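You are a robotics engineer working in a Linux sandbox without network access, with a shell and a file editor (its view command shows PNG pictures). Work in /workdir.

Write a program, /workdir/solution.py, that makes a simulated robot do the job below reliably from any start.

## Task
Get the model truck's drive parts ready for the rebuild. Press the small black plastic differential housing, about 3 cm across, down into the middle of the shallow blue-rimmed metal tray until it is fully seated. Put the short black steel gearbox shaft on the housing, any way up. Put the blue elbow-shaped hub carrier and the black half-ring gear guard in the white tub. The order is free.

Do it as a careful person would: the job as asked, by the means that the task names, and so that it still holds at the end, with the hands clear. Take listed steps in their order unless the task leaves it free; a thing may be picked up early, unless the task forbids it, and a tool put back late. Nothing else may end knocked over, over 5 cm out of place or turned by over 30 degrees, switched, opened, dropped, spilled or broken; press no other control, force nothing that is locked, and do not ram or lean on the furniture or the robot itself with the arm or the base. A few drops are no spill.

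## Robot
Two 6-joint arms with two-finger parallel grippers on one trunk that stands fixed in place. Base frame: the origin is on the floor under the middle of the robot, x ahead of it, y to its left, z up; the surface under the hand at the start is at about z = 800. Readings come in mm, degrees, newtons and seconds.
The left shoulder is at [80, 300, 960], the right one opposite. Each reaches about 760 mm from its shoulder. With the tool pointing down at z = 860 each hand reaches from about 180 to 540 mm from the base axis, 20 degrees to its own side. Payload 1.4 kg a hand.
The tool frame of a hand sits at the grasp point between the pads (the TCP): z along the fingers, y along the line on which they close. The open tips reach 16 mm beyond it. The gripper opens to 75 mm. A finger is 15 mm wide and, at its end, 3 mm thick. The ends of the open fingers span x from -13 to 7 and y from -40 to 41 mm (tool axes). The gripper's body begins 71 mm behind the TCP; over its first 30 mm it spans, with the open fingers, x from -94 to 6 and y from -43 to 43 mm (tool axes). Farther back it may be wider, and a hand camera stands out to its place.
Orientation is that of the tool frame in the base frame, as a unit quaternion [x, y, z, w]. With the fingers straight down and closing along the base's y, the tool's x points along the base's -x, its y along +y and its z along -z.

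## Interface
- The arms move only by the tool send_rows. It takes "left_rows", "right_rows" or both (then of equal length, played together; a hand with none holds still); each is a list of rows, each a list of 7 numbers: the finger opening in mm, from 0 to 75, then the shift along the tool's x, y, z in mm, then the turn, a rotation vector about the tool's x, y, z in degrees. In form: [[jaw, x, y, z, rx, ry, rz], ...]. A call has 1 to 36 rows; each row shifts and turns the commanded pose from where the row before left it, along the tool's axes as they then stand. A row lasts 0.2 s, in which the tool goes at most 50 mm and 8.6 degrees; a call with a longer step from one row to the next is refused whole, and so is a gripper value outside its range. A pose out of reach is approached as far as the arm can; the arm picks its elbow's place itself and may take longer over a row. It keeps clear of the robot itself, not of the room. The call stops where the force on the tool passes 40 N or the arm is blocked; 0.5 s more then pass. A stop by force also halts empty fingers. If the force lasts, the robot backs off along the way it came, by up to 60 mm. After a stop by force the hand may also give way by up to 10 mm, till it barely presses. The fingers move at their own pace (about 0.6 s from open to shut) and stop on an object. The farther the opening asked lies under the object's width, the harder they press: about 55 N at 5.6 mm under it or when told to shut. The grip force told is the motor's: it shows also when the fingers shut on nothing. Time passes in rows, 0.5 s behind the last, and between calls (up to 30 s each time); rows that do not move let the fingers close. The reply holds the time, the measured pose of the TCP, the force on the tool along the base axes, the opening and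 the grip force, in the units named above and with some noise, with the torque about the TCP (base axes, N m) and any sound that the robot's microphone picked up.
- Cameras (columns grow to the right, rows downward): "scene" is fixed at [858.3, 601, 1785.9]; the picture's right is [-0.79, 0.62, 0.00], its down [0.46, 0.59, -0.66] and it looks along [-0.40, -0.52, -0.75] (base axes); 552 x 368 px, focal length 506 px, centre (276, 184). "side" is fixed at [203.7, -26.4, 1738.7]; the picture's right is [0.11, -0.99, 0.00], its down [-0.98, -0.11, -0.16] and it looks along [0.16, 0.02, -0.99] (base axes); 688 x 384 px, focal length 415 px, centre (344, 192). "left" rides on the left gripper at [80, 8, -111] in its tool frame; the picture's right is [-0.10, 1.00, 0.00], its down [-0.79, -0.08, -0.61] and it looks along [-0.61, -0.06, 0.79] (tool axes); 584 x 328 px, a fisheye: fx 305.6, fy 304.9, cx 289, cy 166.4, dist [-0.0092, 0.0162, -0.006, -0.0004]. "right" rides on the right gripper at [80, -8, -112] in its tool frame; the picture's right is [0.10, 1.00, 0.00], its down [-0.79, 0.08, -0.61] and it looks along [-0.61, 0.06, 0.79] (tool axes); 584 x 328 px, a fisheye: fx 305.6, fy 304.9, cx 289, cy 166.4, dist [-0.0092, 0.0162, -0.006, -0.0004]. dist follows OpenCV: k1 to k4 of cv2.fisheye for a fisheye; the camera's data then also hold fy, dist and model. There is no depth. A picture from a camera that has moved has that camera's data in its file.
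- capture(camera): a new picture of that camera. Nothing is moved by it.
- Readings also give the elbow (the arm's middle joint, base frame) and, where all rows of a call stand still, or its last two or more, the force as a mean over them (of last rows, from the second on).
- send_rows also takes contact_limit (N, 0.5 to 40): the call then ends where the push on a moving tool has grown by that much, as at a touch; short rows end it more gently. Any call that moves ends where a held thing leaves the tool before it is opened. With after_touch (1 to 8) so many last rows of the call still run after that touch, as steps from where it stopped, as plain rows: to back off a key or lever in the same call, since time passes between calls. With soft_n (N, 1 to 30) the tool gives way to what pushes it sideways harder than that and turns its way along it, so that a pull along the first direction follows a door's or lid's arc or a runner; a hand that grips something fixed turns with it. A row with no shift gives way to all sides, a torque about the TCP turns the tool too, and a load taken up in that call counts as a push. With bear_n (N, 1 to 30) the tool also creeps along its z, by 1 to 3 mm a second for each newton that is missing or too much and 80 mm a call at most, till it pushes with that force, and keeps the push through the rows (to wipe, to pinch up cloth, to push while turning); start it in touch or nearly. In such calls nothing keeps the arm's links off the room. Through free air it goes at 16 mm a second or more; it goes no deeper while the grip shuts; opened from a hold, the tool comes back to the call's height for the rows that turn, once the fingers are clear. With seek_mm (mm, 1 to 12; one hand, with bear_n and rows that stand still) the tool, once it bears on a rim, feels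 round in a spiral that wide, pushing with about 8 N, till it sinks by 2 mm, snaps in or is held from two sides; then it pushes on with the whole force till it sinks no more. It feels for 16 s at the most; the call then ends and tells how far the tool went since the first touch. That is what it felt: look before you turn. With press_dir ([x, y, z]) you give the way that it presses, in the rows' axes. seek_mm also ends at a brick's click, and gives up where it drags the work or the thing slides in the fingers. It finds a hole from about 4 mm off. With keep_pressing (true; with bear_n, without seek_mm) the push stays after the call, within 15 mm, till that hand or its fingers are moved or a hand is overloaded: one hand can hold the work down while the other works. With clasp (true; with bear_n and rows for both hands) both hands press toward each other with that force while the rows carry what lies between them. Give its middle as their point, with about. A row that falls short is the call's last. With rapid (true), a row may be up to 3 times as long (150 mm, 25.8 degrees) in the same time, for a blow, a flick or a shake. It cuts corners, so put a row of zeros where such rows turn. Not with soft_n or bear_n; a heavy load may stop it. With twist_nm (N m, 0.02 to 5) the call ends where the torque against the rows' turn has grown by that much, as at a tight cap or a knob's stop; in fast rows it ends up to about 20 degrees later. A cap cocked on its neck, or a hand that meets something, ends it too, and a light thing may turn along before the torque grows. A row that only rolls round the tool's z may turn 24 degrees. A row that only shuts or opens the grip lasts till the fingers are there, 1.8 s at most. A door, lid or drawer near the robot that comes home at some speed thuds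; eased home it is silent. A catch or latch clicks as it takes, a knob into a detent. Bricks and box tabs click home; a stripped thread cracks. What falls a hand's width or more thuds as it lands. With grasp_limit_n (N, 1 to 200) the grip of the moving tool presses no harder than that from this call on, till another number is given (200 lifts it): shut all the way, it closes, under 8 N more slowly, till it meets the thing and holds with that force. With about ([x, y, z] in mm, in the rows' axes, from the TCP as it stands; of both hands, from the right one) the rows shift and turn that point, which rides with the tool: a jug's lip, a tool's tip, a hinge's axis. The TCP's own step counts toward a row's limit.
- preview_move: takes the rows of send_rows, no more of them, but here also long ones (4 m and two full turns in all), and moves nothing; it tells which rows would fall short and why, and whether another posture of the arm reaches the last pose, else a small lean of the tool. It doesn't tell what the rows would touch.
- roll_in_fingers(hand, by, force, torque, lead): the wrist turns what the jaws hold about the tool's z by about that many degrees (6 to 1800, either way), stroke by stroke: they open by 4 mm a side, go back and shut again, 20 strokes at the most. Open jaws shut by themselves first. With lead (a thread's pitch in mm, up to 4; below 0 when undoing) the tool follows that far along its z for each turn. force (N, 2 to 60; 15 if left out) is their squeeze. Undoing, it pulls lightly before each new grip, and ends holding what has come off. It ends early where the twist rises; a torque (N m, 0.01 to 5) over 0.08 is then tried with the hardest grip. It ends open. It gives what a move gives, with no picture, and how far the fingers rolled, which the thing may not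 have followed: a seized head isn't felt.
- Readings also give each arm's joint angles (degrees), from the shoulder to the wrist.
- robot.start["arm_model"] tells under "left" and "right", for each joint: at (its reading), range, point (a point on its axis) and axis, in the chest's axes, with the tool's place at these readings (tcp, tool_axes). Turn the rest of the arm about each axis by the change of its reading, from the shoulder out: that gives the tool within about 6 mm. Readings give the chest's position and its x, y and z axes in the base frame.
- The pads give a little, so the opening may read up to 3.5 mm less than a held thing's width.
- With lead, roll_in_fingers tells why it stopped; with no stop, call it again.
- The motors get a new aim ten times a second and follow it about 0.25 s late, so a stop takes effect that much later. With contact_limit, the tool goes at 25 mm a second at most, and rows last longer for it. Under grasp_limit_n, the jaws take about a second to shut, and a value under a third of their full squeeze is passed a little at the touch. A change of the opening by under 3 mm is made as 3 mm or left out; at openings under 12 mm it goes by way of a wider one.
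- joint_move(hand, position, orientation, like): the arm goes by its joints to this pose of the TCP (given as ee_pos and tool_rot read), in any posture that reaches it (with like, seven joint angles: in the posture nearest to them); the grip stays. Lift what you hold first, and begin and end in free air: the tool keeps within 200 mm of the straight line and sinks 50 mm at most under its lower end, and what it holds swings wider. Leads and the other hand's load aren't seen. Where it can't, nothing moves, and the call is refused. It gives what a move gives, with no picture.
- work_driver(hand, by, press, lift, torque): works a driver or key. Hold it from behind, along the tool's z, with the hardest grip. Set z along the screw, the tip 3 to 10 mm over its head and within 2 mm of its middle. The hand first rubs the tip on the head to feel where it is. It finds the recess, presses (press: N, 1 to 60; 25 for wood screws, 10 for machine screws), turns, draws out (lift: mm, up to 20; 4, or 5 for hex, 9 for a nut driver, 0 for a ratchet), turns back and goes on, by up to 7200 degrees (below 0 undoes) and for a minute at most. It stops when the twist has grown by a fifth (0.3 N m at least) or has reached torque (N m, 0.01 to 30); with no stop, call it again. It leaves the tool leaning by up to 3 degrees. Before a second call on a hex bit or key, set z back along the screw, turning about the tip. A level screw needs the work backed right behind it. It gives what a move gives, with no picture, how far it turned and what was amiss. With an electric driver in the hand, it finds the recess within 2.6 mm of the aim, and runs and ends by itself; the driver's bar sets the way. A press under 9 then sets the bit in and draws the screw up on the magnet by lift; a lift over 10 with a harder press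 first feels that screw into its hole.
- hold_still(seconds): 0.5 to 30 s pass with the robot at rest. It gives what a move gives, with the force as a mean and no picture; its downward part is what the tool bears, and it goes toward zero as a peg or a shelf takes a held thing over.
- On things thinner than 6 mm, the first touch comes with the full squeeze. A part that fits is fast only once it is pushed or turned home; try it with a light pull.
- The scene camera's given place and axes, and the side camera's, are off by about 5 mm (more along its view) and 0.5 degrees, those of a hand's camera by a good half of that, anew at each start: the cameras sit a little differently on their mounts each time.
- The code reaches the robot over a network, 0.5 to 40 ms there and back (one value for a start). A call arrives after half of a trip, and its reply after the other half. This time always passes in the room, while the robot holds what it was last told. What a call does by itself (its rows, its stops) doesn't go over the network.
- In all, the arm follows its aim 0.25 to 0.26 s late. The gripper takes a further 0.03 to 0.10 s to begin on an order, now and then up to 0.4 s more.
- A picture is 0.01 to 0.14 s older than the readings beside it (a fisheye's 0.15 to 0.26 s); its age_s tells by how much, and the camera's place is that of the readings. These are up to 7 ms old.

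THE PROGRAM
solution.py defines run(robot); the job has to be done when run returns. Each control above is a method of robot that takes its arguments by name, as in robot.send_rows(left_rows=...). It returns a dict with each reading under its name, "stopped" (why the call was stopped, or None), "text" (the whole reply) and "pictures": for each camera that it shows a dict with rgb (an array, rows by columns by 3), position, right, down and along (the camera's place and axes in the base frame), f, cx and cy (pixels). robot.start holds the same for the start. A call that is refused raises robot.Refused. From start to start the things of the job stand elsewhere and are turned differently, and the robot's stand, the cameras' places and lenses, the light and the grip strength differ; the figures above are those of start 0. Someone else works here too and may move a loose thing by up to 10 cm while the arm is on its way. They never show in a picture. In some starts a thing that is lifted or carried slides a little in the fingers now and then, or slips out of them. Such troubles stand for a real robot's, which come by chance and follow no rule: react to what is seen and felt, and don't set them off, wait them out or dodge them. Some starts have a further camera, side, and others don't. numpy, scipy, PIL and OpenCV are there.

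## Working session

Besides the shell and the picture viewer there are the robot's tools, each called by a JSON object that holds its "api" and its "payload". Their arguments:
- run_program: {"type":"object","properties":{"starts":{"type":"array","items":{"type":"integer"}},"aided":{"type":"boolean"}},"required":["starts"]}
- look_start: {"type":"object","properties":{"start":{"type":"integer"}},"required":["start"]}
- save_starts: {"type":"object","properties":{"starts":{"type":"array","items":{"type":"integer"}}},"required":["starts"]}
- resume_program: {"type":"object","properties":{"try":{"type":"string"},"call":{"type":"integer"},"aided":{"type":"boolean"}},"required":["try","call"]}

Start 0 reads:
t: 0.0
left_ee_pos: [398.0, 297.4, 885.3]
left_tool_rot: [0.005, 1.0, -0.003, 0.003]
left_force: [0.0, -1.1, 0.2]
left_ft_torque: [0.0, -0.03, -0.04]
left_opening: 75.0
left_gripper_force: 0.1
left_joint angles: [0.3, 26.7, 0.0, 93.2, 59.8, 89.6, -0.3]
left_elbow: [197.9, 299.0, 1196.0]
right_ee_pos: [399.2, -299.4, 884.5]
right_tool_rot: [-0.005, 1.0, -0.003, 0.004]
right_force: [0.3, 0.1, -0.7]
right_ft_torque: [-0.01, 0.01, 0.0]
right_opening: 75.0
right_gripper_force: 0.0
right_joint angles: [0.3, 26.8, 0.0, 93.2, 59.5, 90.3, -0.3]
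right_elbow: [199.0, -299.0, 1196.2]
chest position: [0.1, 0.2, 960.0]
chest axes: [[1.0, 0.0, 0.0], [0.0, 1.0, 0.0], [0.0, 0.0, 1.0]]
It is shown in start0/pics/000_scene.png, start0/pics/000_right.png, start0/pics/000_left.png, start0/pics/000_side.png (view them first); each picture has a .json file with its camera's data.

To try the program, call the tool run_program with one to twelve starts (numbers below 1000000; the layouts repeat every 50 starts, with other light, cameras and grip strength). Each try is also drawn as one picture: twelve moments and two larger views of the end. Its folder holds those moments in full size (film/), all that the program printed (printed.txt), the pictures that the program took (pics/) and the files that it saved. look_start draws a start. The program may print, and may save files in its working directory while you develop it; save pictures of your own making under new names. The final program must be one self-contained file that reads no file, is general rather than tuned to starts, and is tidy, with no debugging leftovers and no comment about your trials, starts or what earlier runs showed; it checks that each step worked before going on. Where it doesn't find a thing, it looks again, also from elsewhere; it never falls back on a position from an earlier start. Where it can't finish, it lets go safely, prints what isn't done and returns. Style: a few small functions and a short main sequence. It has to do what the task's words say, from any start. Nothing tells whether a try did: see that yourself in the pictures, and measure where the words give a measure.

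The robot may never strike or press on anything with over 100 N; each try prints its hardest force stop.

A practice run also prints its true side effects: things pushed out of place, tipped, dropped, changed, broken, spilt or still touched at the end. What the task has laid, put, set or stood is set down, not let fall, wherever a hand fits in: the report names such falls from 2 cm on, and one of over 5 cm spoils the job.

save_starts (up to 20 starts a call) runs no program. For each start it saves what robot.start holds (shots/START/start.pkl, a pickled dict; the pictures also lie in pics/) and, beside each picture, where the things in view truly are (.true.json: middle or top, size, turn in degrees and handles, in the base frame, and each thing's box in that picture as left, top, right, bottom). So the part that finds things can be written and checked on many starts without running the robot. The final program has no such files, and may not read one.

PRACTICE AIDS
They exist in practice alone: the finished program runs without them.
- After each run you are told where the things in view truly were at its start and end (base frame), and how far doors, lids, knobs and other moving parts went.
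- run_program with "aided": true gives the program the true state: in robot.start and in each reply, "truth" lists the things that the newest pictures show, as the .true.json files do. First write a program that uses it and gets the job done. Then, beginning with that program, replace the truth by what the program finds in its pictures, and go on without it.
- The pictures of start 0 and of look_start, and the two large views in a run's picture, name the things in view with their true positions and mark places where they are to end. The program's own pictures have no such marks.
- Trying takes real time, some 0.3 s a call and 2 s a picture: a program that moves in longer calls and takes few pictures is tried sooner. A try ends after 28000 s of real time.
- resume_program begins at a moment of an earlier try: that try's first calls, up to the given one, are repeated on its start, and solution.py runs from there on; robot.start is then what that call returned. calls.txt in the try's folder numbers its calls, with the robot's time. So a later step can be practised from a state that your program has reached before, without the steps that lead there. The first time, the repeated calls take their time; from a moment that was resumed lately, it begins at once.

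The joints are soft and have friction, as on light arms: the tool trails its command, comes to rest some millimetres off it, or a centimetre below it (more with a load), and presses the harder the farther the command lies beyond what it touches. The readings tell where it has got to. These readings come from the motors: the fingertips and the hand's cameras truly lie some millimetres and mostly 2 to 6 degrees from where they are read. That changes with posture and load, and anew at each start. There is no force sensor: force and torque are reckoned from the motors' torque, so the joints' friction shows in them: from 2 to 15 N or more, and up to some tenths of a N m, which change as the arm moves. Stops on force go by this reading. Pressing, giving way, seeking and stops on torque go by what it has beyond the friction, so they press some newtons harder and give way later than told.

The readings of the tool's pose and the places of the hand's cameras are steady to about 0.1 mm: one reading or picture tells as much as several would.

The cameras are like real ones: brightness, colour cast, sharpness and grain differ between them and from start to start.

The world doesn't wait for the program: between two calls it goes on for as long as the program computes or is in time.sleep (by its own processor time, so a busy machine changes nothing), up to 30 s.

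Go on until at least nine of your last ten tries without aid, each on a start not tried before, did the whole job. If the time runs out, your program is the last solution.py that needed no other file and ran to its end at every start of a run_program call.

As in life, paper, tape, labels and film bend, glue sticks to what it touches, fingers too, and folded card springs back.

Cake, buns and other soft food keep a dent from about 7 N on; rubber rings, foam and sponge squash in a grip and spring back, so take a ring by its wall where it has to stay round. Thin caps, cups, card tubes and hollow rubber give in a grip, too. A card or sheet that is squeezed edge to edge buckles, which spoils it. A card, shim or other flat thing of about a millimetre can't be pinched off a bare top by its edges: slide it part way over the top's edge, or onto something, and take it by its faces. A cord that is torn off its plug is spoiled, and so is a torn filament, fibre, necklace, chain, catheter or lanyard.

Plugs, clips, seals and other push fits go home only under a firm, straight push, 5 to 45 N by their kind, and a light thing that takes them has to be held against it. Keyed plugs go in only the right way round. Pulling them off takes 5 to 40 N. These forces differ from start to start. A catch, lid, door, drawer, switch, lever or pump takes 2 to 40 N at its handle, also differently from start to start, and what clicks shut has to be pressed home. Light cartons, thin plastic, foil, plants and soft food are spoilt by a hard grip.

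```bash
cd /workdir; ls -laR . | head -50; cat start0/pics/*.json; nproc; free -g; python3 -V; python3 -c "import cv2, scipy, numpy; print(cv2.__version__, scipy.__version__, numpy.__version__)"; pip list 2>/dev/null
```

```text
.:
total 16
drwxr-xr-x  4 agent agent 4096 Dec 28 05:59 .
drwxr-xr-x 22 root  root  4096 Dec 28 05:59 ..
drwxr-xr-x  2 agent agent 4096 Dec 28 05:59 pics
drwxr-xr-x  3 agent agent 4096 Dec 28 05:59 start0

./pics:
total 8
drwxr-xr-x 2 agent agent 4096 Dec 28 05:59 .
drwxr-xr-x 4 agent agent 4096 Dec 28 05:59 ..

./start0:
total 12
drwxr-xr-x 3 agent agent 4096 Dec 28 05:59 .
drwxr-xr-x 4 agent agent 4096 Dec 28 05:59 ..
drwxr-xr-x 2 agent agent 4096 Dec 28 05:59 pics

./start0/pics:
total 1280
drwxr-xr-x 2 agent agent   4096 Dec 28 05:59 .
drwxr-xr-x 3 agent agent   4096 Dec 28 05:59 ..
-rw-r--r-- 1 agent agent    273 Jan  1  1970 000_left.json
-rw-r--r-- 1 agent agent 249782 Jan  1  1970 000_left.png
-rw-r--r-- 1 agent agent    274 Jan  1  1970 000_right.json
-rw-r--r-- 1 agent agent 270067 Jan  1  1970 000_right.png
-rw-r--r-- 1 agent agent    195 Jan  1  1970 000_scene.json
-rw-r--r-- 1 agent agent 346549 Jan  1  1970 000_scene.png
-rw-r--r-- 1 agent agent    196 Jan  1  1970 000_side.json
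-rw-r--r-- 1 agent agent 414337 Jan  1  1970 000_side.png
{"position": [316.7, 307.0, 996.2], "right": [0.1083, 0.9941, -0.0052], "down": [0.7847, -0.0823, 0.6144], "along": [0.6103, -0.0706, -0.789], "f": 305.6, "cx": 289.0, "cy": 166.4, "fy": 304.9, "dist": [-0.0092, 0.0162, -0.006, -0.0004], "model": "fisheye", "age_s": 0.207}{"position": [317.9, -307.6, 995.6], "right": [-0.1073, 0.9942, -0.0051], "down": [0.7825, 0.0876, 0.6164], "along": [0.6132, 0.0622, -0.7874], "f": 305.6, "cx": 289.0, "cy": 166.4, "fy": 304.9, "dist": [-0.0092, 0.0162, -0.006, -0.0004], "model": "fisheye", "age_s": 0.191}{"position": [858.3, 601.0, 1785.9], "right": [-0.7882, 0.6154, 0.0], "down": [0.4638, 0.5941, -0.6572], "along": [-0.4045, -0.518, -0.7537], "f": 505.5, "cx": 276.0, "cy": 184.0, "age_s": 0.071}{"position": [203.7, -26.4, 1738.7], "right": [0.1137, -0.9935, 0.0], "down": [-0.9811, -0.1122, -0.1576], "along": [0.1566, 0.0179, -0.9875], "f": 415.1, "cx": 344.0, "cy": 192.0, "age_s": 0.062}2
               total        used        free      shared  buff/cache   available
Mem:               3           0           3           0           0           3
Swap:              0           0           0
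Python 3.13.15
4.12.0 1.16.1 2.3.5
```

View /workdir/start0/pics/000_scene.png

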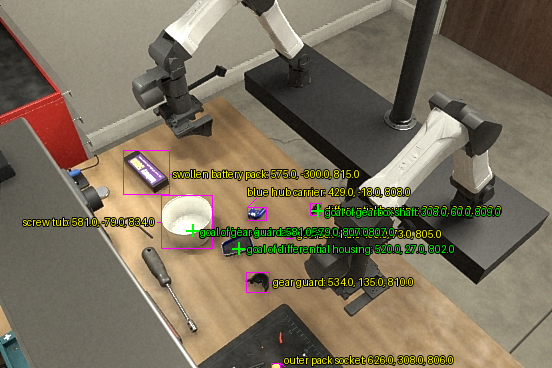

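View /workdir/start0/pics/000_right.png

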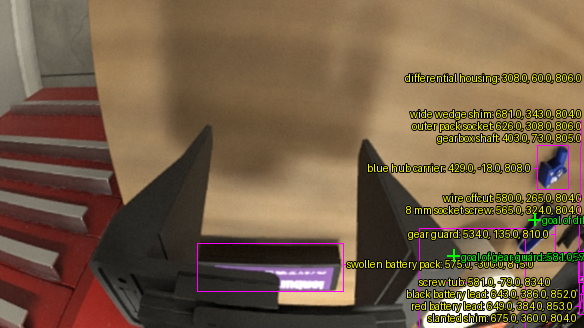

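View /workdir/start0/pics/000_left.png

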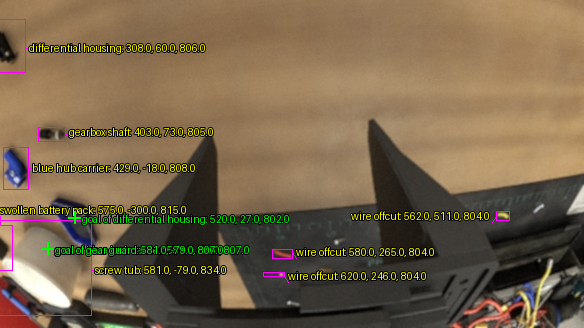

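View /workdir/start0/pics/000_side.png

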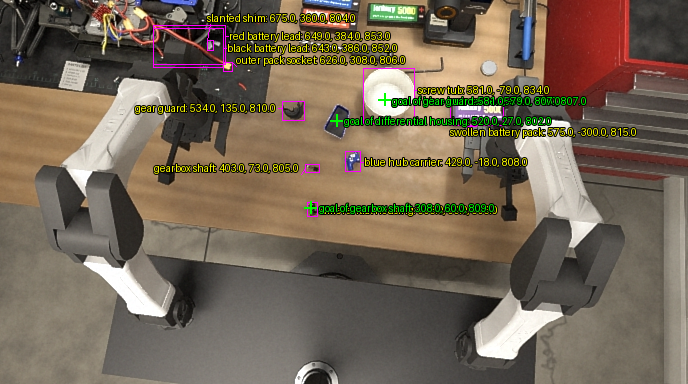

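{"api": "save_starts", "payload": {"starts": [0,1,2,3,4,5,6,7,8,9,10,11,12,13,14,15,16,17,18,19]}}

```text
shots/0: start.pkl, pics/000_scene.true.json, pics/000_right.true.json, pics/000_left.true.json, pics/000_side.true.json
shots/1: start.pkl, pics/000_scene.true.json, pics/000_right.true.json, pics/000_left.true.json, pics/000_side.true.json
shots/2: start.pkl, pics/000_scene.true.json, pics/000_right.true.json, pics/000_left.true.json, pics/000_side.true.json
shots/3: start.pkl, pics/000_scene.true.json, pics/000_right.true.json, pics/000_left.true.json, pics/000_side.true.json
shots/4: start.pkl, pics/000_scene.true.json, pics/000_right.true.json, pics/000_left.true.json, pics/000_side.true.json
shots/5: start.pkl, pics/000_scene.true.json, pics/000_right.true.json, pics/000_left.true.json, pics/000_side.true.json
shots/6: start.pkl, pics/000_scene.true.json, pics/000_right.true.json, pics/000_left.true.json, pics/000_side.true.json
shots/7: start.pkl, pics/000_scene.true.json, pics/000_right.true.json, pics/000_left.true.json, pics/000_side.true.json
shots/8: start.pkl, pics/000_scene.true.json, pics/000_right.true.json, pics/000_left.true.json, pics/000_side.true.json
shots/9: start.pkl, pics/000_scene.true.json, pics/000_right.true.json, pics/000_left.true.json, pics/000_side.true.json
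shots/10: start.pkl, pics/000_scene.true.json, pics/000_right.true.json, pics/000_left.true.json, pics/000_side.true.json
shots/11: start.pkl, pics/000_scene.true.json, pics/000_right.true.json, pics/000_left.true.json, pics/000_side.true.json
shots/12: start.pkl, pics/000_scene.true.json, pics/000_right.true.json, pics/000_left.true.json, pics/000_side.true.json
shots/13: start.pkl, pics/000_scene.true.json, pics/000_right.true.json, pics/000_left.true.json, pics/000_side.true.json
shots/14: start.pkl, pics/000_scene.true.json, pics/000_right.true.json, pics/000_left.true.json, pics/000_side.true.json
shots/15: start.pkl, pics/000_scene.true.json, pics/000_right.true.json, pics/000_left.true.json, pics/000_side.true.json
shots/16: start.pkl, pics/000_scene.true.json, pics/000_right.true.json, pics/000_left.true.json, pics/000_side.true.json
shots/17: start.pkl, pics/000_scene.true.json, pics/000_right.true.json, pics/000_left.true.json, pics/000_side.true.json
shots/18: start.pkl, pics/000_scene.true.json, pics/000_right.true.json, pics/000_left.true.json, pics/000_side.true.json
shots/19: start.pkl, pics/000_scene.true.json, pics/000_right.true.json, pics/000_left.true.json, pics/000_side.true.json
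```

```bash
cd /workdir; ls shots/0 shots/0/pics shots/1/pics; cat shots/0/pics/000_side.true.json; echo; python3 -c "
import pickle
s=pickle.load(open('shots/0/start.pkl','rb'))
for k,v in s.items():
    if k=='pictures':
        for c,p in v.items(): print(c,{a:(b if a!='rgb' else b.shape) for a,b in p.items()})
    else: print(k,repr(v))
"
```

```text
shots/0:
pics
start.pkl

shots/0/pics:
000_left.json
000_left.png
000_left.true.json
000_right.json
000_right.png
000_right.true.json
000_scene.json
000_scene.png
000_scene.true.json
000_side.json
000_side.png
000_side.true.json

shots/1/pics:
000_left.json
000_left.png
000_left.true.json
000_right.json
000_right.png
000_right.true.json
000_scene.json
000_scene.png
000_scene.true.json
000_side.json
000_side.png
000_side.true.json
{"time_s": 0.0, "things": [{"name": "differential housing", "centre": [308.0, 60.0, 806.0], "size": [27.0, 29.0, 13.0], "yaw": -121.0, "tilt": 0, "foot_top_z": [800.0, 813.0], "box": [307, 202, 317, 216]}, {"name": "blue parts tray", "top": [520.0, 27.0, 802.0], "size": [44.0, 28.0], "yaw": -20.0}, {"name": "gearbox shaft", "centre": [403.0, 73.0, 805.0], "size": [20.0, 30.0, 10.0], "yaw": 139.0, "tilt": 0, "foot_top_z": [800.0, 810.0], "box": [305, 164, 319, 172]}, {"name": "blue hub carrier", "centre": [429.0, -18.0, 808.0], "size": [39.0, 33.0, 17.0], "yaw": -157.0, "tilt": 0, "foot_top_z": [800.0, 817.0], "box": [345, 151, 360, 171]}, {"name": "screw tub", "centre": [581.0, -79.0, 834.0], "size": [114.0, 114.0, 67.0], "yaw": 176.0, "tilt": 0, "foot_top_z": [800.0, 867.0], "box": [363, 68, 414, 123]}, {"name": "gear guard", "centre": [534.0, 135.0, 810.0], "size": [51.0, 43.0, 19.0], "yaw": 102.0, "tilt": 0, "foot_top_z": [800.0, 819.0], "box": [282, 101, 304, 120]}, {"name": "8 mm socket screw",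 "centre": [565.0, 324.0, 804.0], "size": [11.0, 6.0, 5.0], "yaw": -90.0, "tilt": 9, "foot_top_z": [801.0, 808.0]}, {"name": "swollen battery pack", "centre": [575.0, -300.0, 815.0], "size": [139.0, 47.0, 30.0], "yaw": -85.0, "tilt": 0, "foot_top_z": [800.0, 830.0], "box": [450, 101, 503, 125]}, {"name": "wire offcut", "centre": [580.0, 265.0, 804.0], "size": [21.0, 16.0, 5.0], "yaw": -90.0, "tilt": 0, "foot_top_z": [801.0, 807.0]}, {"name": "wire offcut", "centre": [620.0, 246.0, 804.0], "size": [24.0, 9.0, 5.0], "yaw": -90.0, "tilt": 0, "foot_top_z": [802.0, 806.0]}, {"name": "outer pack socket", "centre": [626.0, 308.0, 806.0], "size": [15.0, 8.0, 17.0], "yaw": -16.0, "tilt": 90, "foot_top_z": [802.0, 810.0], "box": [223, 62, 232, 71]}, {"name": "black battery lead", "centre": [643.0, 386.0, 852.0], "corners": [[666.0, 467.0, 871.0], [666.0, 467.0, 871.0], [625.0, 316.0, 806.0], [625.0, 316.0, 806.0]], "top_z": 874.0, "box": [153, 28, 223, 67]}, {"name": "red battery lead", "centre": [649.0, 384.0, 853.0], "corners": [[671.0, 466.0, 872.0], [671.0, 466.0, 872.0], [632.0, 314.0, 806.0], [632.0, 314.0, 806.0]], "top_z": 875.0, "box": [153, 25, 225, 64]}, {"name": "wire offcut", "centre": [562.0, 511.0, 804.0], "size": [23.0, 13.0, 5.0], "yaw": -90.0, "tilt": 0, "foot_top_z": [801.0, 807.0]}, {"name": "slanted shim", "centre": [675.0, 360.0, 804.0], "size": [16.0, 24.0, 4.0], "yaw": -108.0, "tilt": 0, "foot_top_z": [802.0, 806.0], "box": [207, 40, 213, 50]}, {"name": "wide wedge shim", "centre": [681.0, 343.0, 804.0], "size": [16.0, 11.0, 4.0], "yaw": -90.0, "tilt": 0, "foot_top_z": [802.0, 806.0]}]}
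stopped None
text 't: 0.0\nleft_ee_pos: [398.0, 297.4, 885.3]\nleft_tool_rot: [0.005, 1.0, -0.003, 0.003]\nleft_force: [0.0, -1.1, 0.2]\nleft_ft_torque: [0.0, -0.03, -0.04]\nleft_opening: 75.0\nleft_gripper_force: 0.1\nleft_joint angles: [0.3, 26.7, 0.0, 93.2, 59.8, 89.6, -0.3]\nleft_elbow: [197.9, 299.0, 1196.0]\nright_ee_pos: [399.2, -299.4, 884.5]\nright_tool_rot: [-0.005, 1.0, -0.003, 0.004]\nright_force: [0.3, 0.1, -0.7]\nright_ft_torque: [-0.01, 0.01, 0.0]\nright_opening: 75.0\nright_gripper_force: 0.0\nright_joint angles: [0.3, 26.8, 0.0, 93.2, 59.5, 90.3, -0.3]\nright_elbow: [199.0, -299.0, 1196.2]\nchest position: [0.1, 0.2, 960.0]\nchest axes: [[1.0, 0.0, 0.0], [0.0, 1.0, 0.0], [0.0, 0.0, 1.0]]'
t 0.0
left_ee_pos [398.0, 297.4, 885.3]
left_tool_rot [0.005, 1.0, -0.003, 0.003]
left_force [0.0, -1.1, 0.2]
left_ft_torque [0.0, -0.03, -0.04]
left_opening 75.0
left_gripper_force 0.1
left_joint angles [0.3, 26.7, 0.0, 93.2, 59.8, 89.6, -0.3]
left_elbow [197.9, 299.0, 1196.0]
right_ee_pos [399.2, -299.4, 884.5]
right_tool_rot [-0.005, 1.0, -0.003, 0.004]
right_force [0.3, 0.1, -0.7]
right_ft_torque [-0.01, 0.01, 0.0]
right_opening 75.0
right_gripper_force 0.0
right_joint angles [0.3, 26.8, 0.0, 93.2, 59.5, 90.3, -0.3]
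right_elbow [199.0, -299.0, 1196.2]
chest position [0.1, 0.2, 960.0]
chest axes [[1.0, 0.0, 0.0], [0.0, 1.0, 0.0], [0.0, 0.0, 1.0]]
scene {'position': array([ 858.3,  601. , 1785.9]), 'right': array([-0.7882,  0.6154,  0.    ]), 'down': array([ 0.4638,  0.5941, -0.6572]), 'along': array([-0.4045, -0.518 , -0.7537]), 'f': 505.5, 'cx': 276.0, 'cy': 184.0, 'age_s': 0.071, 'rgb': (368, 552, 3)}
right {'position': array([ 317.9, -307.6,  995.6]), 'right': array([-0.1073,  0.9942, -0.0051]), 'down': array([0.7825, 0.0876, 0.6164]), 'along': array([ 0.6132,  0.0622, -0.7874]), 'f': 305.6, 'cx': 289.0, 'cy': 166.4, 'fy': 304.9, 'dist': array([-0.0092,  0.0162, -0.006 , -0.0004]), 'model': 'fisheye', 'age_s': 0.191, 'rgb': (328, 584, 3)}
left {'position': array([316.7, 307. , 996.2]), 'right': array([ 0.1083,  0.9941, -0.0052]), 'down': array([ 0.7847, -0.0823,  0.6144]), 'along': array([ 0.6103, -0.0706, -0.789 ]), 'f': 305.6, 'cx': 289.0, 'cy': 166.4, 'fy': 304.9, 'dist': array([-0.0092,  0.0162, -0.006 , -0.0004]), 'model': 'fisheye', 'age_s': 0.207, 'rgb': (328, 584, 3)}
side {'position': array([ 203.7,  -26.4, 1738.7]), 'right': array([ 0.1137, -0.9935,  0.    ]), 'down': array([-0.9811, -0.1122, -0.1576]), 'along': array([ 0.1566,  0.0179, -0.9875]), 'f': 415.1, 'cx': 344.0, 'cy': 192.0, 'age_s': 0.062, 'rgb': (384, 688, 3)}
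arm_model {'left': {'at': [0.3, 26.67, 0.0, 93.25, 59.77, 89.62, -0.25], 'range': [[-148.0, 173.0], [-88.0, 118.0], [0.0, 0.0], [2.0, 175.0], [-88.0, 88.0], [2.0, 178.0], [-118.0, 118.0]], 'point': [[60.0, 300.0, -40.9], [80.0, 299.9, 0.0], [80.0, 299.9, 0.0], [198.5, 299.2, 235.9], [440.8, 298.0, 165.7], [480.7, 297.8, 91.9], [441.4, 297.8, 56.4]], 'axis': [[0.0, 0.0, -1.0], [0.0052, 1.0, 0.0], [0.0, 0.0, 0.0], [0.0052, 1.0, 0.0], [0.0052, 1.0, 0.0], [1.0, -0.0052, 0.0054], [-0.0054, 0.0066, 1.0]], 'slides': [False, False, False, False, False, False, False], 'tcp': [398.1, 297.3, -74.8], 'tool_axes': [[-0.9999, 0.0097, -0.0055], [0.0097, 0.9999, -0.0066], [0.0054, -0.0066, -1.0]]}, 'right': {'at': [0.32, 26.81, 0.0, 93.19, 59.48, 90.32, -0.32], 'range': [[-148.0, 173.0], [-88.0, 118.0], [0.0, 0.0], [2.0, 175.0], [-88.0, 88.0], [2.0, 178.0], [-118.0, 118.0]], 'point': [[60.0, -300.0, -40.9], [80.0, -299.9, 0.0], [80.0, -299.9, 0.0], [199.1, -299.2, 235.6], [441.2, -297.8, 165.1], [481.4, -297.6, 91.5], [442.2, -298.0, 55.8]], 'axis': [[0.0, 0.0, 1.0], [-0.0057, 1.0, 0.0], [0.0, 0.0, 0.0], [-0.0057, 1.0, 0.0], [-0.0057, 1.0, 0.0], [-0.9999, -0.0057, -0.0092], [0.0092, -0.0056, -0.9999]], 'slides': [False, False, False, False, False, False, False], 'tcp': [399.4, -299.3, -75.6], 'tool_axes': [[-0.9999, -0.0112, -0.0091], [-0.0112, 0.9999, -0.0057], [0.0092, -0.0056, -0.9999]]}}
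```

{"api": "save_starts", "payload": {"starts": [20,21,22,23,24,25,26,27,28,29,30,31,32,33,34,35,36,37,38,39]}}

```text
shots/20: start.pkl, pics/000_scene.true.json, pics/000_right.true.json, pics/000_left.true.json, pics/000_side.true.json
shots/21: start.pkl, pics/000_scene.true.json, pics/000_right.true.json, pics/000_left.true.json, pics/000_side.true.json
shots/22: start.pkl, pics/000_scene.true.json, pics/000_right.true.json, pics/000_left.true.json, pics/000_side.true.json
shots/23: start.pkl, pics/000_scene.true.json, pics/000_right.true.json, pics/000_left.true.json, pics/000_side.true.json
shots/24: start.pkl, pics/000_scene.true.json, pics/000_right.true.json, pics/000_left.true.json, pics/000_side.true.json
shots/25: start.pkl, pics/000_scene.true.json, pics/000_right.true.json, pics/000_left.true.json, pics/000_side.true.json
shots/26: start.pkl, pics/000_scene.true.json, pics/000_right.true.json, pics/000_left.true.json, pics/000_side.true.json
shots/27: start.pkl, pics/000_scene.true.json, pics/000_right.true.json, pics/000_left.true.json, pics/000_side.true.json
shots/28: start.pkl, pics/000_scene.true.json, pics/000_right.true.json, pics/000_left.true.json, pics/000_side.true.json
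shots/29: start.pkl, pics/000_scene.true.json, pics/000_right.true.json, pics/000_left.true.json, pics/000_side.true.json
shots/30: start.pkl, pics/000_scene.true.json, pics/000_right.true.json, pics/000_left.true.json, pics/000_side.true.json
shots/31: start.pkl, pics/000_scene.true.json, pics/000_right.true.json, pics/000_left.true.json, pics/000_side.true.json
shots/32: start.pkl, pics/000_scene.true.json, pics/000_right.true.json, pics/000_left.true.json, pics/000_side.true.json
shots/33: start.pkl, pics/000_scene.true.json, pics/000_right.true.json, pics/000_left.true.json, pics/000_side.true.json
shots/34: start.pkl, pics/000_scene.true.json, pics/000_right.true.json, pics/000_left.true.json, pics/000_side.true.json
shots/35: start.pkl, pics/000_scene.true.json, pics/000_right.true.json, pics/000_left.true.json, pics/000_side.true.json
shots/36: start.pkl, pics/000_scene.true.json, pics/000_right.true.json, pics/000_left.true.json, pics/000_side.true.json
shots/37: start.pkl, pics/000_scene.true.json, pics/000_right.true.json, pics/000_left.true.json, pics/000_side.true.json
shots/38: start.pkl, pics/000_scene.true.json, pics/000_right.true.json, pics/000_left.true.json, pics/000_side.true.json
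shots/39: start.pkl, pics/000_scene.true.json, pics/000_right.true.json, pics/000_left.true.json, pics/000_side.true.json
```

```bash
cd /workdir; cat > lib_dev.py <<'E'
import pickle, json, glob, numpy as np
def load(n):
    s=pickle.load(open(f'shots/{n}/start.pkl','rb'))
    T={}
    for f in glob.glob(f'shots/{n}/pics/*.true.json'):
        for t in json.load(open(f))['things']:
            T.setdefault(t['name'],t)
    return s,T
E
python3 -c "
from lib_dev import *
for n in range(20):
    s,T=load(n)
    print(n,list(s['pictures']), s['left_ee_pos'], s['right_ee_pos'], np.round(s['pictures']['scene']['position']), s['pictures']['scene']['rgb'].shape,s['pictures']['left']['rgb'].shape, s['pictures']['left']['f'])
    for k in ['differential housing','blue parts tray','gearbox shaft','blue hub carrier','gear guard','screw tub']:
        t=T.get(k)
        if t: print('    ',k,t.get('centre',t.get('top')),t['size'],t['yaw'],t.get('tilt'),t.get('foot_top_z'))
        else: print('    ',k,None)
"
```

```text
0 ['scene', 'right', 'left', 'side'] [398.0, 297.4, 885.3] [399.2, -299.4, 884.5] [ 858.  601. 1786.] (368, 552, 3) (328, 584, 3) 305.6
     differential housing [308.0, 60.0, 806.0] [27.0, 29.0, 13.0] -121.0 0 [800.0, 813.0]
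     blue parts tray [520.0, 27.0, 802.0] [44.0, 28.0] -20.0 None None
     gearbox shaft [403.0, 73.0, 805.0] [20.0, 30.0, 10.0] 139.0 0 [800.0, 810.0]
     blue hub carrier [429.0, -18.0, 808.0] [39.0, 33.0, 17.0] -157.0 0 [800.0, 817.0]
     gear guard [534.0, 135.0, 810.0] [51.0, 43.0, 19.0] 102.0 0 [800.0, 819.0]
     screw tub [581.0, -79.0, 834.0] [114.0, 114.0, 67.0] 176.0 0 [800.0, 867.0]
1 ['scene', 'right', 'left', 'side'] [396.8, 300.6, 885.2] [398.1, -302.1, 884.2] [ 650.  472. 1527.] (368, 552, 3) (328, 584, 3) 305.6
     differential housing [507.0, 160.0, 806.0] [27.0, 29.0, 13.0] -72.0 0 [800.0, 813.0]
     blue parts tray [587.0, -18.0, 802.0] [44.0, 28.0] -153.0 None None
     gearbox shaft [394.0, 32.0, 805.0] [20.0, 30.0, 10.0] 19.0 0 [800.0, 810.0]
     blue hub carrier [412.0, -72.0, 808.0] [39.0, 33.0, 17.0] -132.0 0 [800.0, 817.0]
     gear guard [619.0, 130.0, 810.0] [51.0, 43.0, 19.0] -134.0 0 [800.0, 819.0]
     screw tub [580.0, -150.0, 834.0] [114.0, 114.0, 67.0] -90.0 0 [800.0, 867.0]
2 ['scene', 'right', 'left', 'side'] [397.4, 300.7, 884.7] [398.1, -297.7, 884.1] [ 929.  300. 1373.] (368, 552, 3) (328, 584, 3) 305.6
     differential housing [356.0, 207.0, 806.0] [27.0, 29.0, 13.0] 151.0 0 [800.0, 813.0]
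     blue parts tray [489.0, 49.0, 802.0] [44.0, 28.0] 144.0 None None
     gearbox shaft [249.0, -86.0, 805.0] [20.0, 30.0, 10.0] 48.0 0 [800.0, 810.0]
     blue hub carrier [219.0, 28.0, 808.0] [39.0, 33.0, 17.0] 137.0 0 [800.0, 817.0]
     gear guard [567.0, 177.0, 810.0] [51.0, 43.0, 19.0] 97.0 0 [800.0, 819.0]
     screw tub [492.0, -93.0, 834.0] [114.0, 114.0, 67.0] 52.0 0 [800.0, 867.0]
3 ['scene', 'right', 'left', 'side'] [398.4, 299.1, 885.5] [398.1, -299.6, 884.3] [ 895.   12. 1561.] (368, 552, 3) (328, 584, 3) 305.6
     differential housing [378.0, 99.0, 806.0] [27.0, 29.0, 13.0] -85.0 0 [800.0, 813.0]
     blue parts tray [586.0, 137.0, 802.0] [44.0, 28.0] 67.0 None None
     gearbox shaft [340.0, -143.0, 805.0] [20.0, 30.0, 10.0] -96.0 0 [800.0, 810.0]
     blue hub carrier [290.0, 78.0, 808.0] [39.0, 33.0, 17.0] -68.0 0 [800.0, 817.0]
     gear guard [608.0, 40.0, 810.0] [51.0, 43.0, 19.0] 155.0 0 [800.0, 819.0]
     screw tub [594.0, -110.0, 834.0] [114.0, 114.0, 67.0] -180.0 0 [800.0, 867.0]
4 ['scene', 'right', 'left', 'side'] [398.4, 302.2, 884.4] [398.8, -302.5, 884.3] [ 983.  254. 1342.] (368, 552, 3) (328, 584, 3) 305.6
     differential housing [410.0, -48.0, 806.0] [27.0, 29.0, 13.0] -29.0 0 [800.0, 813.0]
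     blue parts tray [614.0, 39.0, 802.0] [44.0, 28.0] -108.0 None None
     gearbox shaft [470.0, -63.0, 805.0] [20.0, 30.0, 10.0] -160.0 0 [800.0, 810.0]
     blue hub carrier [352.0, -23.0, 808.0] [39.0, 33.0, 17.0] 61.0 0 [800.0, 817.0]
     gear guard [515.0, 123.0, 810.0] [51.0, 43.0, 19.0] 93.0 0 [800.0, 819.0]
     screw tub [530.0, -150.0, 834.0] [114.0, 114.0, 67.0] -90.0 0 [800.0, 867.0]
5 ['scene', 'right', 'left', 'side'] [396.7, 302.6, 885.0] [397.3, -300.2, 884.3] [ 881.  583. 1786.] (368, 552, 3) (328, 584, 3) 305.6
     differential housing [327.0, 98.0, 806.0] [27.0, 29.0, 13.0] -144.0 0 [800.0, 813.0]
     blue parts tray [515.0, 116.0, 802.0] [44.0, 28.0] -118.0 None None
     gearbox shaft [403.0, -125.0, 805.0] [20.0, 30.0, 10.0] 116.0 0 [800.0, 810.0]
     blue hub carrier [356.0, -72.0, 808.0] [39.0, 33.0, 17.0] -84.0 0 [800.0, 817.0]
     gear guard [600.0, 102.0, 810.0] [51.0, 43.0, 19.0] -97.0 0 [800.0, 819.0]
     screw tub [570.0, -98.0, 834.0] [114.0, 114.0, 67.0] 95.0 0 [800.0, 867.0]
6 ['scene', 'right', 'left', 'side'] [397.6, 296.7, 888.6] [394.5, -299.5, 884.0] [ 991. -136. 1425.] (368, 552, 3) (328, 584, 3) 305.6
     differential housing [448.0, 55.0, 806.0] [27.0, 29.0, 13.0] -152.0 0 [800.0, 813.0]
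     blue parts tray [590.0, 63.0, 802.0] [44.0, 28.0] -157.0 None None
     gearbox shaft [372.0, -107.0, 805.0] [20.0, 30.0, 10.0] 164.0 0 [800.0, 810.0]
     blue hub carrier [400.0, -39.0, 808.0] [39.0, 33.0, 17.0] 12.0 0 [800.0, 817.0]
     gear guard [600.0, 175.0, 810.0] [51.0, 43.0, 19.0] -147.0 0 [800.0, 819.0]
     screw tub [578.0, -78.0, 834.0] [114.0, 114.0, 67.0] -98.0 0 [800.0, 867.0]
7 ['scene', 'right', 'left', 'side'] [396.1, 297.6, 886.7] [397.6, -299.4, 883.9] [ 708. -428. 1580.] (368, 552, 3) (328, 584, 3) 305.6
     differential housing [399.0, 143.0, 806.0] [27.0, 29.0, 13.0] 97.0 0 [800.0, 813.0]
     blue parts tray [519.0, 3.0, 802.0] [44.0, 28.0] -60.0 None None
     gearbox shaft [417.0, -89.0, 805.0] [20.0, 30.0, 10.0] -129.0 0 [800.0, 810.0]
     blue hub carrier [406.0, -188.0, 808.0] [39.0, 33.0, 17.0] -36.0 0 [800.0, 817.0]
     gear guard [615.0, 19.0, 810.0] [51.0, 43.0, 19.0] -134.0 0 [800.0, 819.0]
     screw tub [543.0, -185.0, 834.0] [114.0, 114.0, 67.0] -47.0 0 [800.0, 867.0]
8 ['scene', 'right', 'left', 'side'] [397.3, 301.6, 886.9] [394.3, -300.6, 885.0] [ 730.  862. 1596.] (368, 552, 3) (328, 584, 3) 305.6
     differential housing [386.0, -59.0, 806.0] [27.0, 29.0, 13.0] 5.0 0 [800.0, 813.0]
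     blue parts tray [585.0, 5.0, 802.0] [44.0, 28.0] 64.0 None None
     gearbox shaft [462.0, -2.0, 805.0] [20.0, 30.0, 10.0] 61.0 0 [800.0, 810.0]
     blue hub carrier [330.0, -97.0, 808.0] [39.0, 33.0, 17.0] 67.0 0 [800.0, 817.0]
     gear guard [483.0, 116.0, 810.0] [51.0, 43.0, 19.0] 26.0 0 [800.0, 819.0]
     screw tub [498.0, -156.0, 834.0] [114.0, 114.0, 67.0] 160.0 0 [800.0, 867.0]
9 ['scene', 'right', 'left', 'side'] [397.6, 301.4, 886.0] [398.1, -299.7, 884.3] [ 862.   99. 1559.] (368, 552, 3) (328, 584, 3) 305.6
     differential housing [409.0, 58.0, 806.0] [27.0, 29.0, 13.0] 49.0 0 [800.0, 813.0]
     blue parts tray [624.0, 33.0, 802.0] [44.0, 28.0] 58.0 None None
     gearbox shaft [421.0, -85.0, 805.0] [20.0, 30.0, 10.0] -177.0 0 [800.0, 810.0]
     blue hub carrier [286.0, -82.0, 808.0] [39.0, 33.0, 17.0] -21.0 0 [800.0, 817.0]
     gear guard [517.0, 50.0, 810.0] [51.0, 43.0, 19.0] -84.0 0 [800.0, 819.0]
     screw tub [521.0, -105.0, 834.0] [114.0, 114.0, 67.0] -91.0 0 [800.0, 867.0]
10 ['scene', 'right', 'left', 'side'] [397.3, 299.7, 885.1] [399.1, -299.7, 884.4] [ 876. -283. 1501.] (368, 552, 3) (328, 584, 3) 305.6
     differential housing [421.0, 105.0, 806.0] [27.0, 29.0, 13.0] -19.0 0 [800.0, 813.0]
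     blue parts tray [520.0, 60.0, 802.0] [44.0, 28.0] -83.0 None None
     gearbox shaft [349.0, -160.0, 805.0] [20.0, 30.0, 10.0] 111.0 0 [800.0, 810.0]
     blue hub carrier [323.0, -37.0, 808.0] [39.0, 33.0, 17.0] -106.0 0 [800.0, 817.0]
     gear guard [574.0, 174.0, 810.0] [51.0, 43.0, 19.0] -22.0 0 [800.0, 819.0]
     screw tub [585.0, -96.0, 834.0] [114.0, 114.0, 67.0] 100.0 0 [800.0, 867.0]
11 ['scene', 'right', 'left', 'side'] [397.7, 297.6, 885.2] [397.7, -299.5, 884.1] [ 810.   34. 1616.] (368, 552, 3) (328, 584, 3) 305.6
     differential housing [265.0, 22.0, 806.0] [27.0, 29.0, 13.0] -23.0 0 [800.0, 813.0]
     blue parts tray [561.0, -36.0, 802.0] [44.0, 28.0] -161.0 None None
     gearbox shaft [336.0, 2.0, 805.0] [20.0, 30.0, 10.0] 88.0 0 [800.0, 810.0]
     blue hub carrier [387.0, -29.0, 808.0] [39.0, 33.0, 17.0] -65.0 0 [800.0, 817.0]
     gear guard [514.0, 86.0, 810.0] [51.0, 43.0, 19.0] 103.0 0 [800.0, 819.0]
     screw tub [509.0, -191.0, 834.0] [114.0, 114.0, 67.0] 2.0 0 [800.0, 867.0]
12 ['scene', 'right', 'left', 'side'] [397.3, 300.5, 884.8] [398.0, -303.4, 884.2] [ 944. -226. 1438.] (368, 552, 3) (328, 584, 3) 305.6
     differential housing [442.0, 211.0, 806.0] [27.0, 29.0, 13.0] -131.0 0 [800.0, 813.0]
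     blue parts tray [556.0, 55.0, 802.0] [44.0, 28.0] -179.0 None None
     gearbox shaft [330.0, 13.0, 805.0] [20.0, 30.0, 10.0] 83.0 0 [800.0, 810.0]
     blue hub carrier [285.0, 69.0, 808.0] [39.0, 33.0, 17.0] -124.0 0 [800.0, 817.0]
     gear guard [608.0, 136.0, 810.0] [51.0, 43.0, 19.0] -51.0 0 [800.0, 819.0]
     screw tub [533.0, -123.0, 834.0] [114.0, 114.0, 67.0] -90.0 0 [800.0, 867.0]
13 ['scene', 'right', 'left', 'side'] [397.4, 299.8, 885.4] [398.6, -299.4, 884.2] [ 762.  613. 1344.] (368, 552, 3) (328, 584, 3) 305.6
     differential housing [440.0, 26.0, 806.0] [27.0, 29.0, 13.0] -27.0 0 [800.0, 813.0]
     blue parts tray [662.0, -75.0, 802.0] [44.0, 28.0] -176.0 None None
     gearbox shaft [517.0, 16.0, 805.0] [20.0, 30.0, 10.0] -80.0 0 [800.0, 810.0]
     blue hub carrier [417.0, -43.0, 808.0] [39.0, 33.0, 17.0] 160.0 0 [800.0, 817.0]
     gear guard [585.0, 125.0, 810.0] [51.0, 43.0, 19.0] 67.0 0 [800.0, 819.0]
     screw tub [580.0, -200.0, 834.0] [114.0, 114.0, 67.0] -90.0 0 [800.0, 867.0]
14 ['scene', 'right', 'left', 'side'] [397.8, 300.1, 884.7] [393.9, -302.7, 884.6] [ 985.    8. 1473.] (368, 552, 3) (328, 584, 3) 305.6
     differential housing [394.0, 20.0, 806.0] [27.0, 29.0, 13.0] 1.0 0 [800.0, 813.0]
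     blue parts tray [556.0, -88.0, 802.0] [44.0, 28.0] -102.0 None None
     gearbox shaft [389.0, -216.0, 805.0] [20.0, 30.0, 10.0] -87.0 0 [800.0, 810.0]
     blue hub carrier [334.0, -6.0, 808.0] [39.0, 33.0, 17.0] 84.0 0 [800.0, 817.0]
     gear guard [616.0, 40.0, 810.0] [51.0, 43.0, 19.0] 82.0 0 [800.0, 819.0]
     screw tub [530.0, -200.0, 834.0] [114.0, 114.0, 67.0] -90.0 0 [800.0, 867.0]
15 ['scene', 'right', 'left', 'side'] [397.9, 302.9, 885.3] [397.9, -299.4, 884.3] [ 754. -434. 1437.] (368, 552, 3) (328, 584, 3) 305.6
     differential housing [449.0, 62.0, 806.0] [27.0, 29.0, 13.0] 168.0 0 [800.0, 813.0]
     blue parts tray [564.0, 121.0, 802.0] [44.0, 28.0] -84.0 None None
     gearbox shaft [299.0, -130.0, 805.0] [20.0, 30.0, 10.0] -145.0 0 [800.0, 810.0]
     blue hub carrier [302.0, -67.0, 808.0] [39.0, 33.0, 17.0] 169.0 0 [800.0, 817.0]
     gear guard [471.0, 196.0, 810.0] [51.0, 43.0, 19.0] 111.0 0 [800.0, 819.0]
     screw tub [505.0, -82.0, 834.0] [114.0, 114.0, 67.0] -53.0 0 [800.0, 867.0]
16 ['scene', 'right', 'left', 'side'] [399.3, 297.3, 884.2] [398.0, -301.1, 884.4] [ 756. -299. 1552.] (368, 552, 3) (328, 584, 3) 305.6
     differential housing [308.0, 239.0, 806.0] [27.0, 29.0, 13.0] 14.0 0 [800.0, 813.0]
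     blue parts tray [496.0, 80.0, 802.0] [44.0, 28.0] 59.0 None None
     gearbox shaft [426.0, 18.0, 805.0] [20.0, 30.0, 10.0] -167.0 0 [800.0, 810.0]
     blue hub carrier [309.0, -32.0, 808.0] [39.0, 33.0, 17.0] 5.0 0 [800.0, 817.0]
     gear guard [466.0, 179.0, 810.0] [51.0, 43.0, 19.0] -147.0 0 [800.0, 819.0]
     screw tub [526.0, -45.0, 834.0] [114.0, 114.0, 67.0] -99.0 0 [800.0, 867.0]
17 ['scene', 'right', 'left', 'side'] [398.1, 298.5, 884.9] [393.8, -299.6, 884.3] [ 698.  371. 1593.] (368, 552, 3) (328, 584, 3) 305.6
     differential housing [361.0, 111.0, 806.0] [27.0, 29.0, 13.0] -178.0 0 [800.0, 813.0]
     blue parts tray [551.0, -3.0, 802.0] [44.0, 28.0] -110.0 None None
     gearbox shaft [324.0, 5.0, 805.0] [20.0, 30.0, 10.0] 52.0 0 [800.0, 810.0]
     blue hub carrier [266.0, -77.0, 808.0] [39.0, 33.0, 17.0] 121.0 0 [800.0, 817.0]
     gear guard [531.0, 143.0, 810.0] [51.0, 43.0, 19.0] -43.0 0 [800.0, 819.0]
     screw tub [540.0, -141.0, 834.0] [114.0, 114.0, 67.0] 76.0 0 [800.0, 867.0]
18 ['scene', 'right', 'left', 'side'] [394.7, 303.5, 886.9] [398.2, -300.4, 884.7] [1022.  333. 1380.] (368, 552, 3) (328, 584, 3) 305.6
     differential housing [357.0, 112.0, 806.0] [27.0, 29.0, 13.0] 117.0 0 [800.0, 813.0]
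     blue parts tray [597.0, -19.0, 802.0] [44.0, 28.0] -111.0 None None
     gearbox shaft [469.0, -135.0, 805.0] [20.0, 30.0, 10.0] 38.0 0 [800.0, 810.0]
     blue hub carrier [414.0, -72.0, 808.0] [39.0, 33.0, 17.0] 64.0 0 [800.0, 817.0]
     gear guard [676.0, 174.0, 810.0] [51.0, 43.0, 19.0] -157.0 0 [800.0, 819.0]
     screw tub [596.0, -139.0, 834.0] [114.0, 114.0, 67.0] -166.0 0 [800.0, 867.0]
19 ['scene', 'right', 'left', 'side'] [397.4, 299.2, 885.6] [397.4, -299.3, 884.5] [ 914.  411. 1389.] (368, 552, 3) (328, 584, 3) 305.6
     differential housing [468.0, 155.0, 806.0] [27.0, 29.0, 13.0] 41.0 0 [800.0, 813.0]
     blue parts tray [582.0, -6.0, 802.0] [44.0, 28.0] 15.0 None None
     gearbox shaft [312.0, -87.0, 805.0] [20.0, 30.0, 10.0] -33.0 0 [800.0, 810.0]
     blue hub carrier [427.0, -128.0, 808.0] [39.0, 33.0, 17.0] -98.0 0 [800.0, 817.0]
     gear guard [608.0, 148.0, 810.0] [51.0, 43.0, 19.0] -34.0 0 [800.0, 819.0]
     screw tub [560.0, -139.0, 834.0] [114.0, 114.0, 67.0] -150.0 0 [800.0, 867.0]
```

```bash
cd /workdir; mkdir -p v; python3 -c "
from lib_dev import *
from PIL import Image
for k in range(2):
  ims=[]
  for n in range(k*9,k*9+9):
    s,T=load(n)
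    ims.append(s['pictures']['scene']['rgb'])
  Image.fromarray(np.vstack([np.hstack(ims[i*3:i*3+3]) for i in range(3)])).save(f'v/scenes{k}.png')
for n in range(40):
    s,T=load(n)
    print(n,list(s['pictures']), np.round(s['pictures']['scene']['position']),s['pictures']['scene']['f'], np.round(s['pictures']['side']['position']) if 'side' in s['pictures'] else None,s['pictures']['side']['f'] if 'side' in s['pictures'] else None)
"
```

```text
0 ['scene', 'right', 'left', 'side'] [ 858.  601. 1786.] 505.5 [ 204.  -26. 1739.] 415.1
1 ['scene', 'right', 'left', 'side'] [ 650.  472. 1527.] 489.8 [ 639. -192. 1678.] 420.6
2 ['scene', 'right', 'left', 'side'] [ 929.  300. 1373.] 418.4 [ 314.  -82. 1783.] 451.9
3 ['scene', 'right', 'left', 'side'] [ 895.   12. 1561.] 397.7 [ 241.  124. 1760.] 374.6
4 ['scene', 'right', 'left', 'side'] [ 983.  254. 1342.] 464.1 [ 148.  132. 1688.] 448.2
5 ['scene', 'right', 'left', 'side'] [ 881.  583. 1786.] 505.5 [ 289. -160. 1731.] 464.5
6 ['scene', 'right', 'left', 'side'] [ 991. -136. 1425.] 451.8 [ 285.  -73. 1719.] 400.0
7 ['scene', 'right', 'left', 'side'] [ 708. -428. 1580.] 373.6 [ 224.  -28. 1757.] 437.8
8 ['scene', 'right', 'left', 'side'] [ 730.  862. 1596.] 505.5 [ 324.  -55. 1750.] 365.7
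9 ['scene', 'right', 'left', 'side'] [ 862.   99. 1559.] 381.3 [ 251. -178. 1737.] 513.2
10 ['scene', 'right', 'left', 'side'] [ 876. -283. 1501.] 410.7 [ 166.   74. 1732.] 466.3
11 ['scene', 'right', 'left', 'side'] [ 810.   34. 1616.] 433.2 [ 211.   -5. 1788.] 390.1
12 ['scene', 'right', 'left', 'side'] [ 944. -226. 1438.] 432.2 [ 341. -235. 1730.] 525.9
13 ['scene', 'right', 'left', 'side'] [ 762.  613. 1344.] 505.5 [ 143.  100. 1702.] 446.6
14 ['scene', 'right', 'left', 'side'] [ 985.    8. 1473.] 432.4 [ 3.8e+01 -1.0e+00  1.7e+03] 421.1
15 ['scene', 'right', 'left', 'side'] [ 754. -434. 1437.] 448.1 [ 279.   82. 1737.] 506.0
16 ['scene', 'right', 'left', 'side'] [ 756. -299. 1552.] 406.2 [ 185.  -27. 1739.] 431.8
17 ['scene', 'right', 'left', 'side'] [ 698.  371. 1593.] 448.5 [ 444. -179. 1760.] 438.1
18 ['scene', 'right', 'left', 'side'] [1022.  333. 1380.] 424.7 [ 539.  148. 1755.] 403.6
19 ['scene', 'right', 'left', 'side'] [ 914.  411. 1389.] 467.0 [ 101.   63. 1678.] 527.0
20 ['scene', 'right', 'left', 'side'] [ 910. -312. 1378.] 448.7 [ 310. -195. 1722.] 427.3
21 ['scene', 'right', 'left', 'side'] [ 708. -421. 1561.] 481.2 [ 330.  206. 1772.] 485.8
22 ['scene', 'right', 'left', 'side'] [ 562. -469. 1618.] 477.9 [  84. -100. 1740.] 396.4
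23 ['scene', 'right', 'left', 'side'] [ 790. -240. 1578.] 384.6 [  98. -164. 1754.] 447.8
24 ['scene', 'right', 'left', 'side'] [  72. -364. 1615.] 505.5 [ 128.   46. 2088.] 527.5
25 ['scene', 'right', 'left', 'side'] [ 720. -368. 1588.] 412.6 [  72.   54. 2076.] 527.5
26 ['scene', 'right', 'left', 'side'] [ 944. -351. 1358.] 505.5 [ 258.   13. 1713.] 413.5
27 ['scene', 'right', 'left', 'side'] [ 718.  521. 1508.] 505.5 [ 110.  110. 1706.] 488.1
28 ['scene', 'right', 'left', 'side'] [ 259.  431. 1627.] 495.0 [ 330.  -13. 2120.] 527.5
29 ['scene', 'right', 'left', 'side'] [ 698.  247. 1598.] 413.9 [ 159.  -39. 1752.] 347.1
30 ['scene', 'right', 'left', 'side'] [ 968. -473. 1412.] 435.4 [ 353. -176. 1790.] 527.5
31 ['scene', 'right', 'left', 'side'] [ 949. -138. 1485.] 422.5 [ 216.   30. 1716.] 375.2
32 ['scene', 'right', 'left', 'side'] [ 642.  402. 1570.] 498.2 [ 102.   28. 1678.] 428.7
33 ['scene', 'right', 'left', 'side'] [1036.  -37. 1512.] 429.3 [ 264. -110. 1749.] 408.7
34 ['scene', 'right', 'left', 'side'] [ 803.  261. 1571.] 412.8 [ 284.    9. 1767.] 405.5
35 ['scene', 'right', 'left', 'side'] [ 940. -513. 1386.] 430.3 [ 321.  195. 1782.] 477.5
36 ['scene', 'right', 'left', 'side'] [ 650. -425. 1517.] 473.4 [ 2.360e+02 -1.000e+00  1.736e+03] 416.9
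37 ['scene', 'right', 'left', 'side'] [ 934.  132. 1540.] 398.7 [ 101.  -10. 1685.] 401.8
38 ['scene', 'right', 'left', 'side'] [ 731. -206. 1589.] 396.6 [ 267.  168. 1711.] 500.1
39 ['scene', 'right', 'left', 'side'] [ 904.  176. 1512.] 427.0 [ 136.  128. 1726.] 490.1
```

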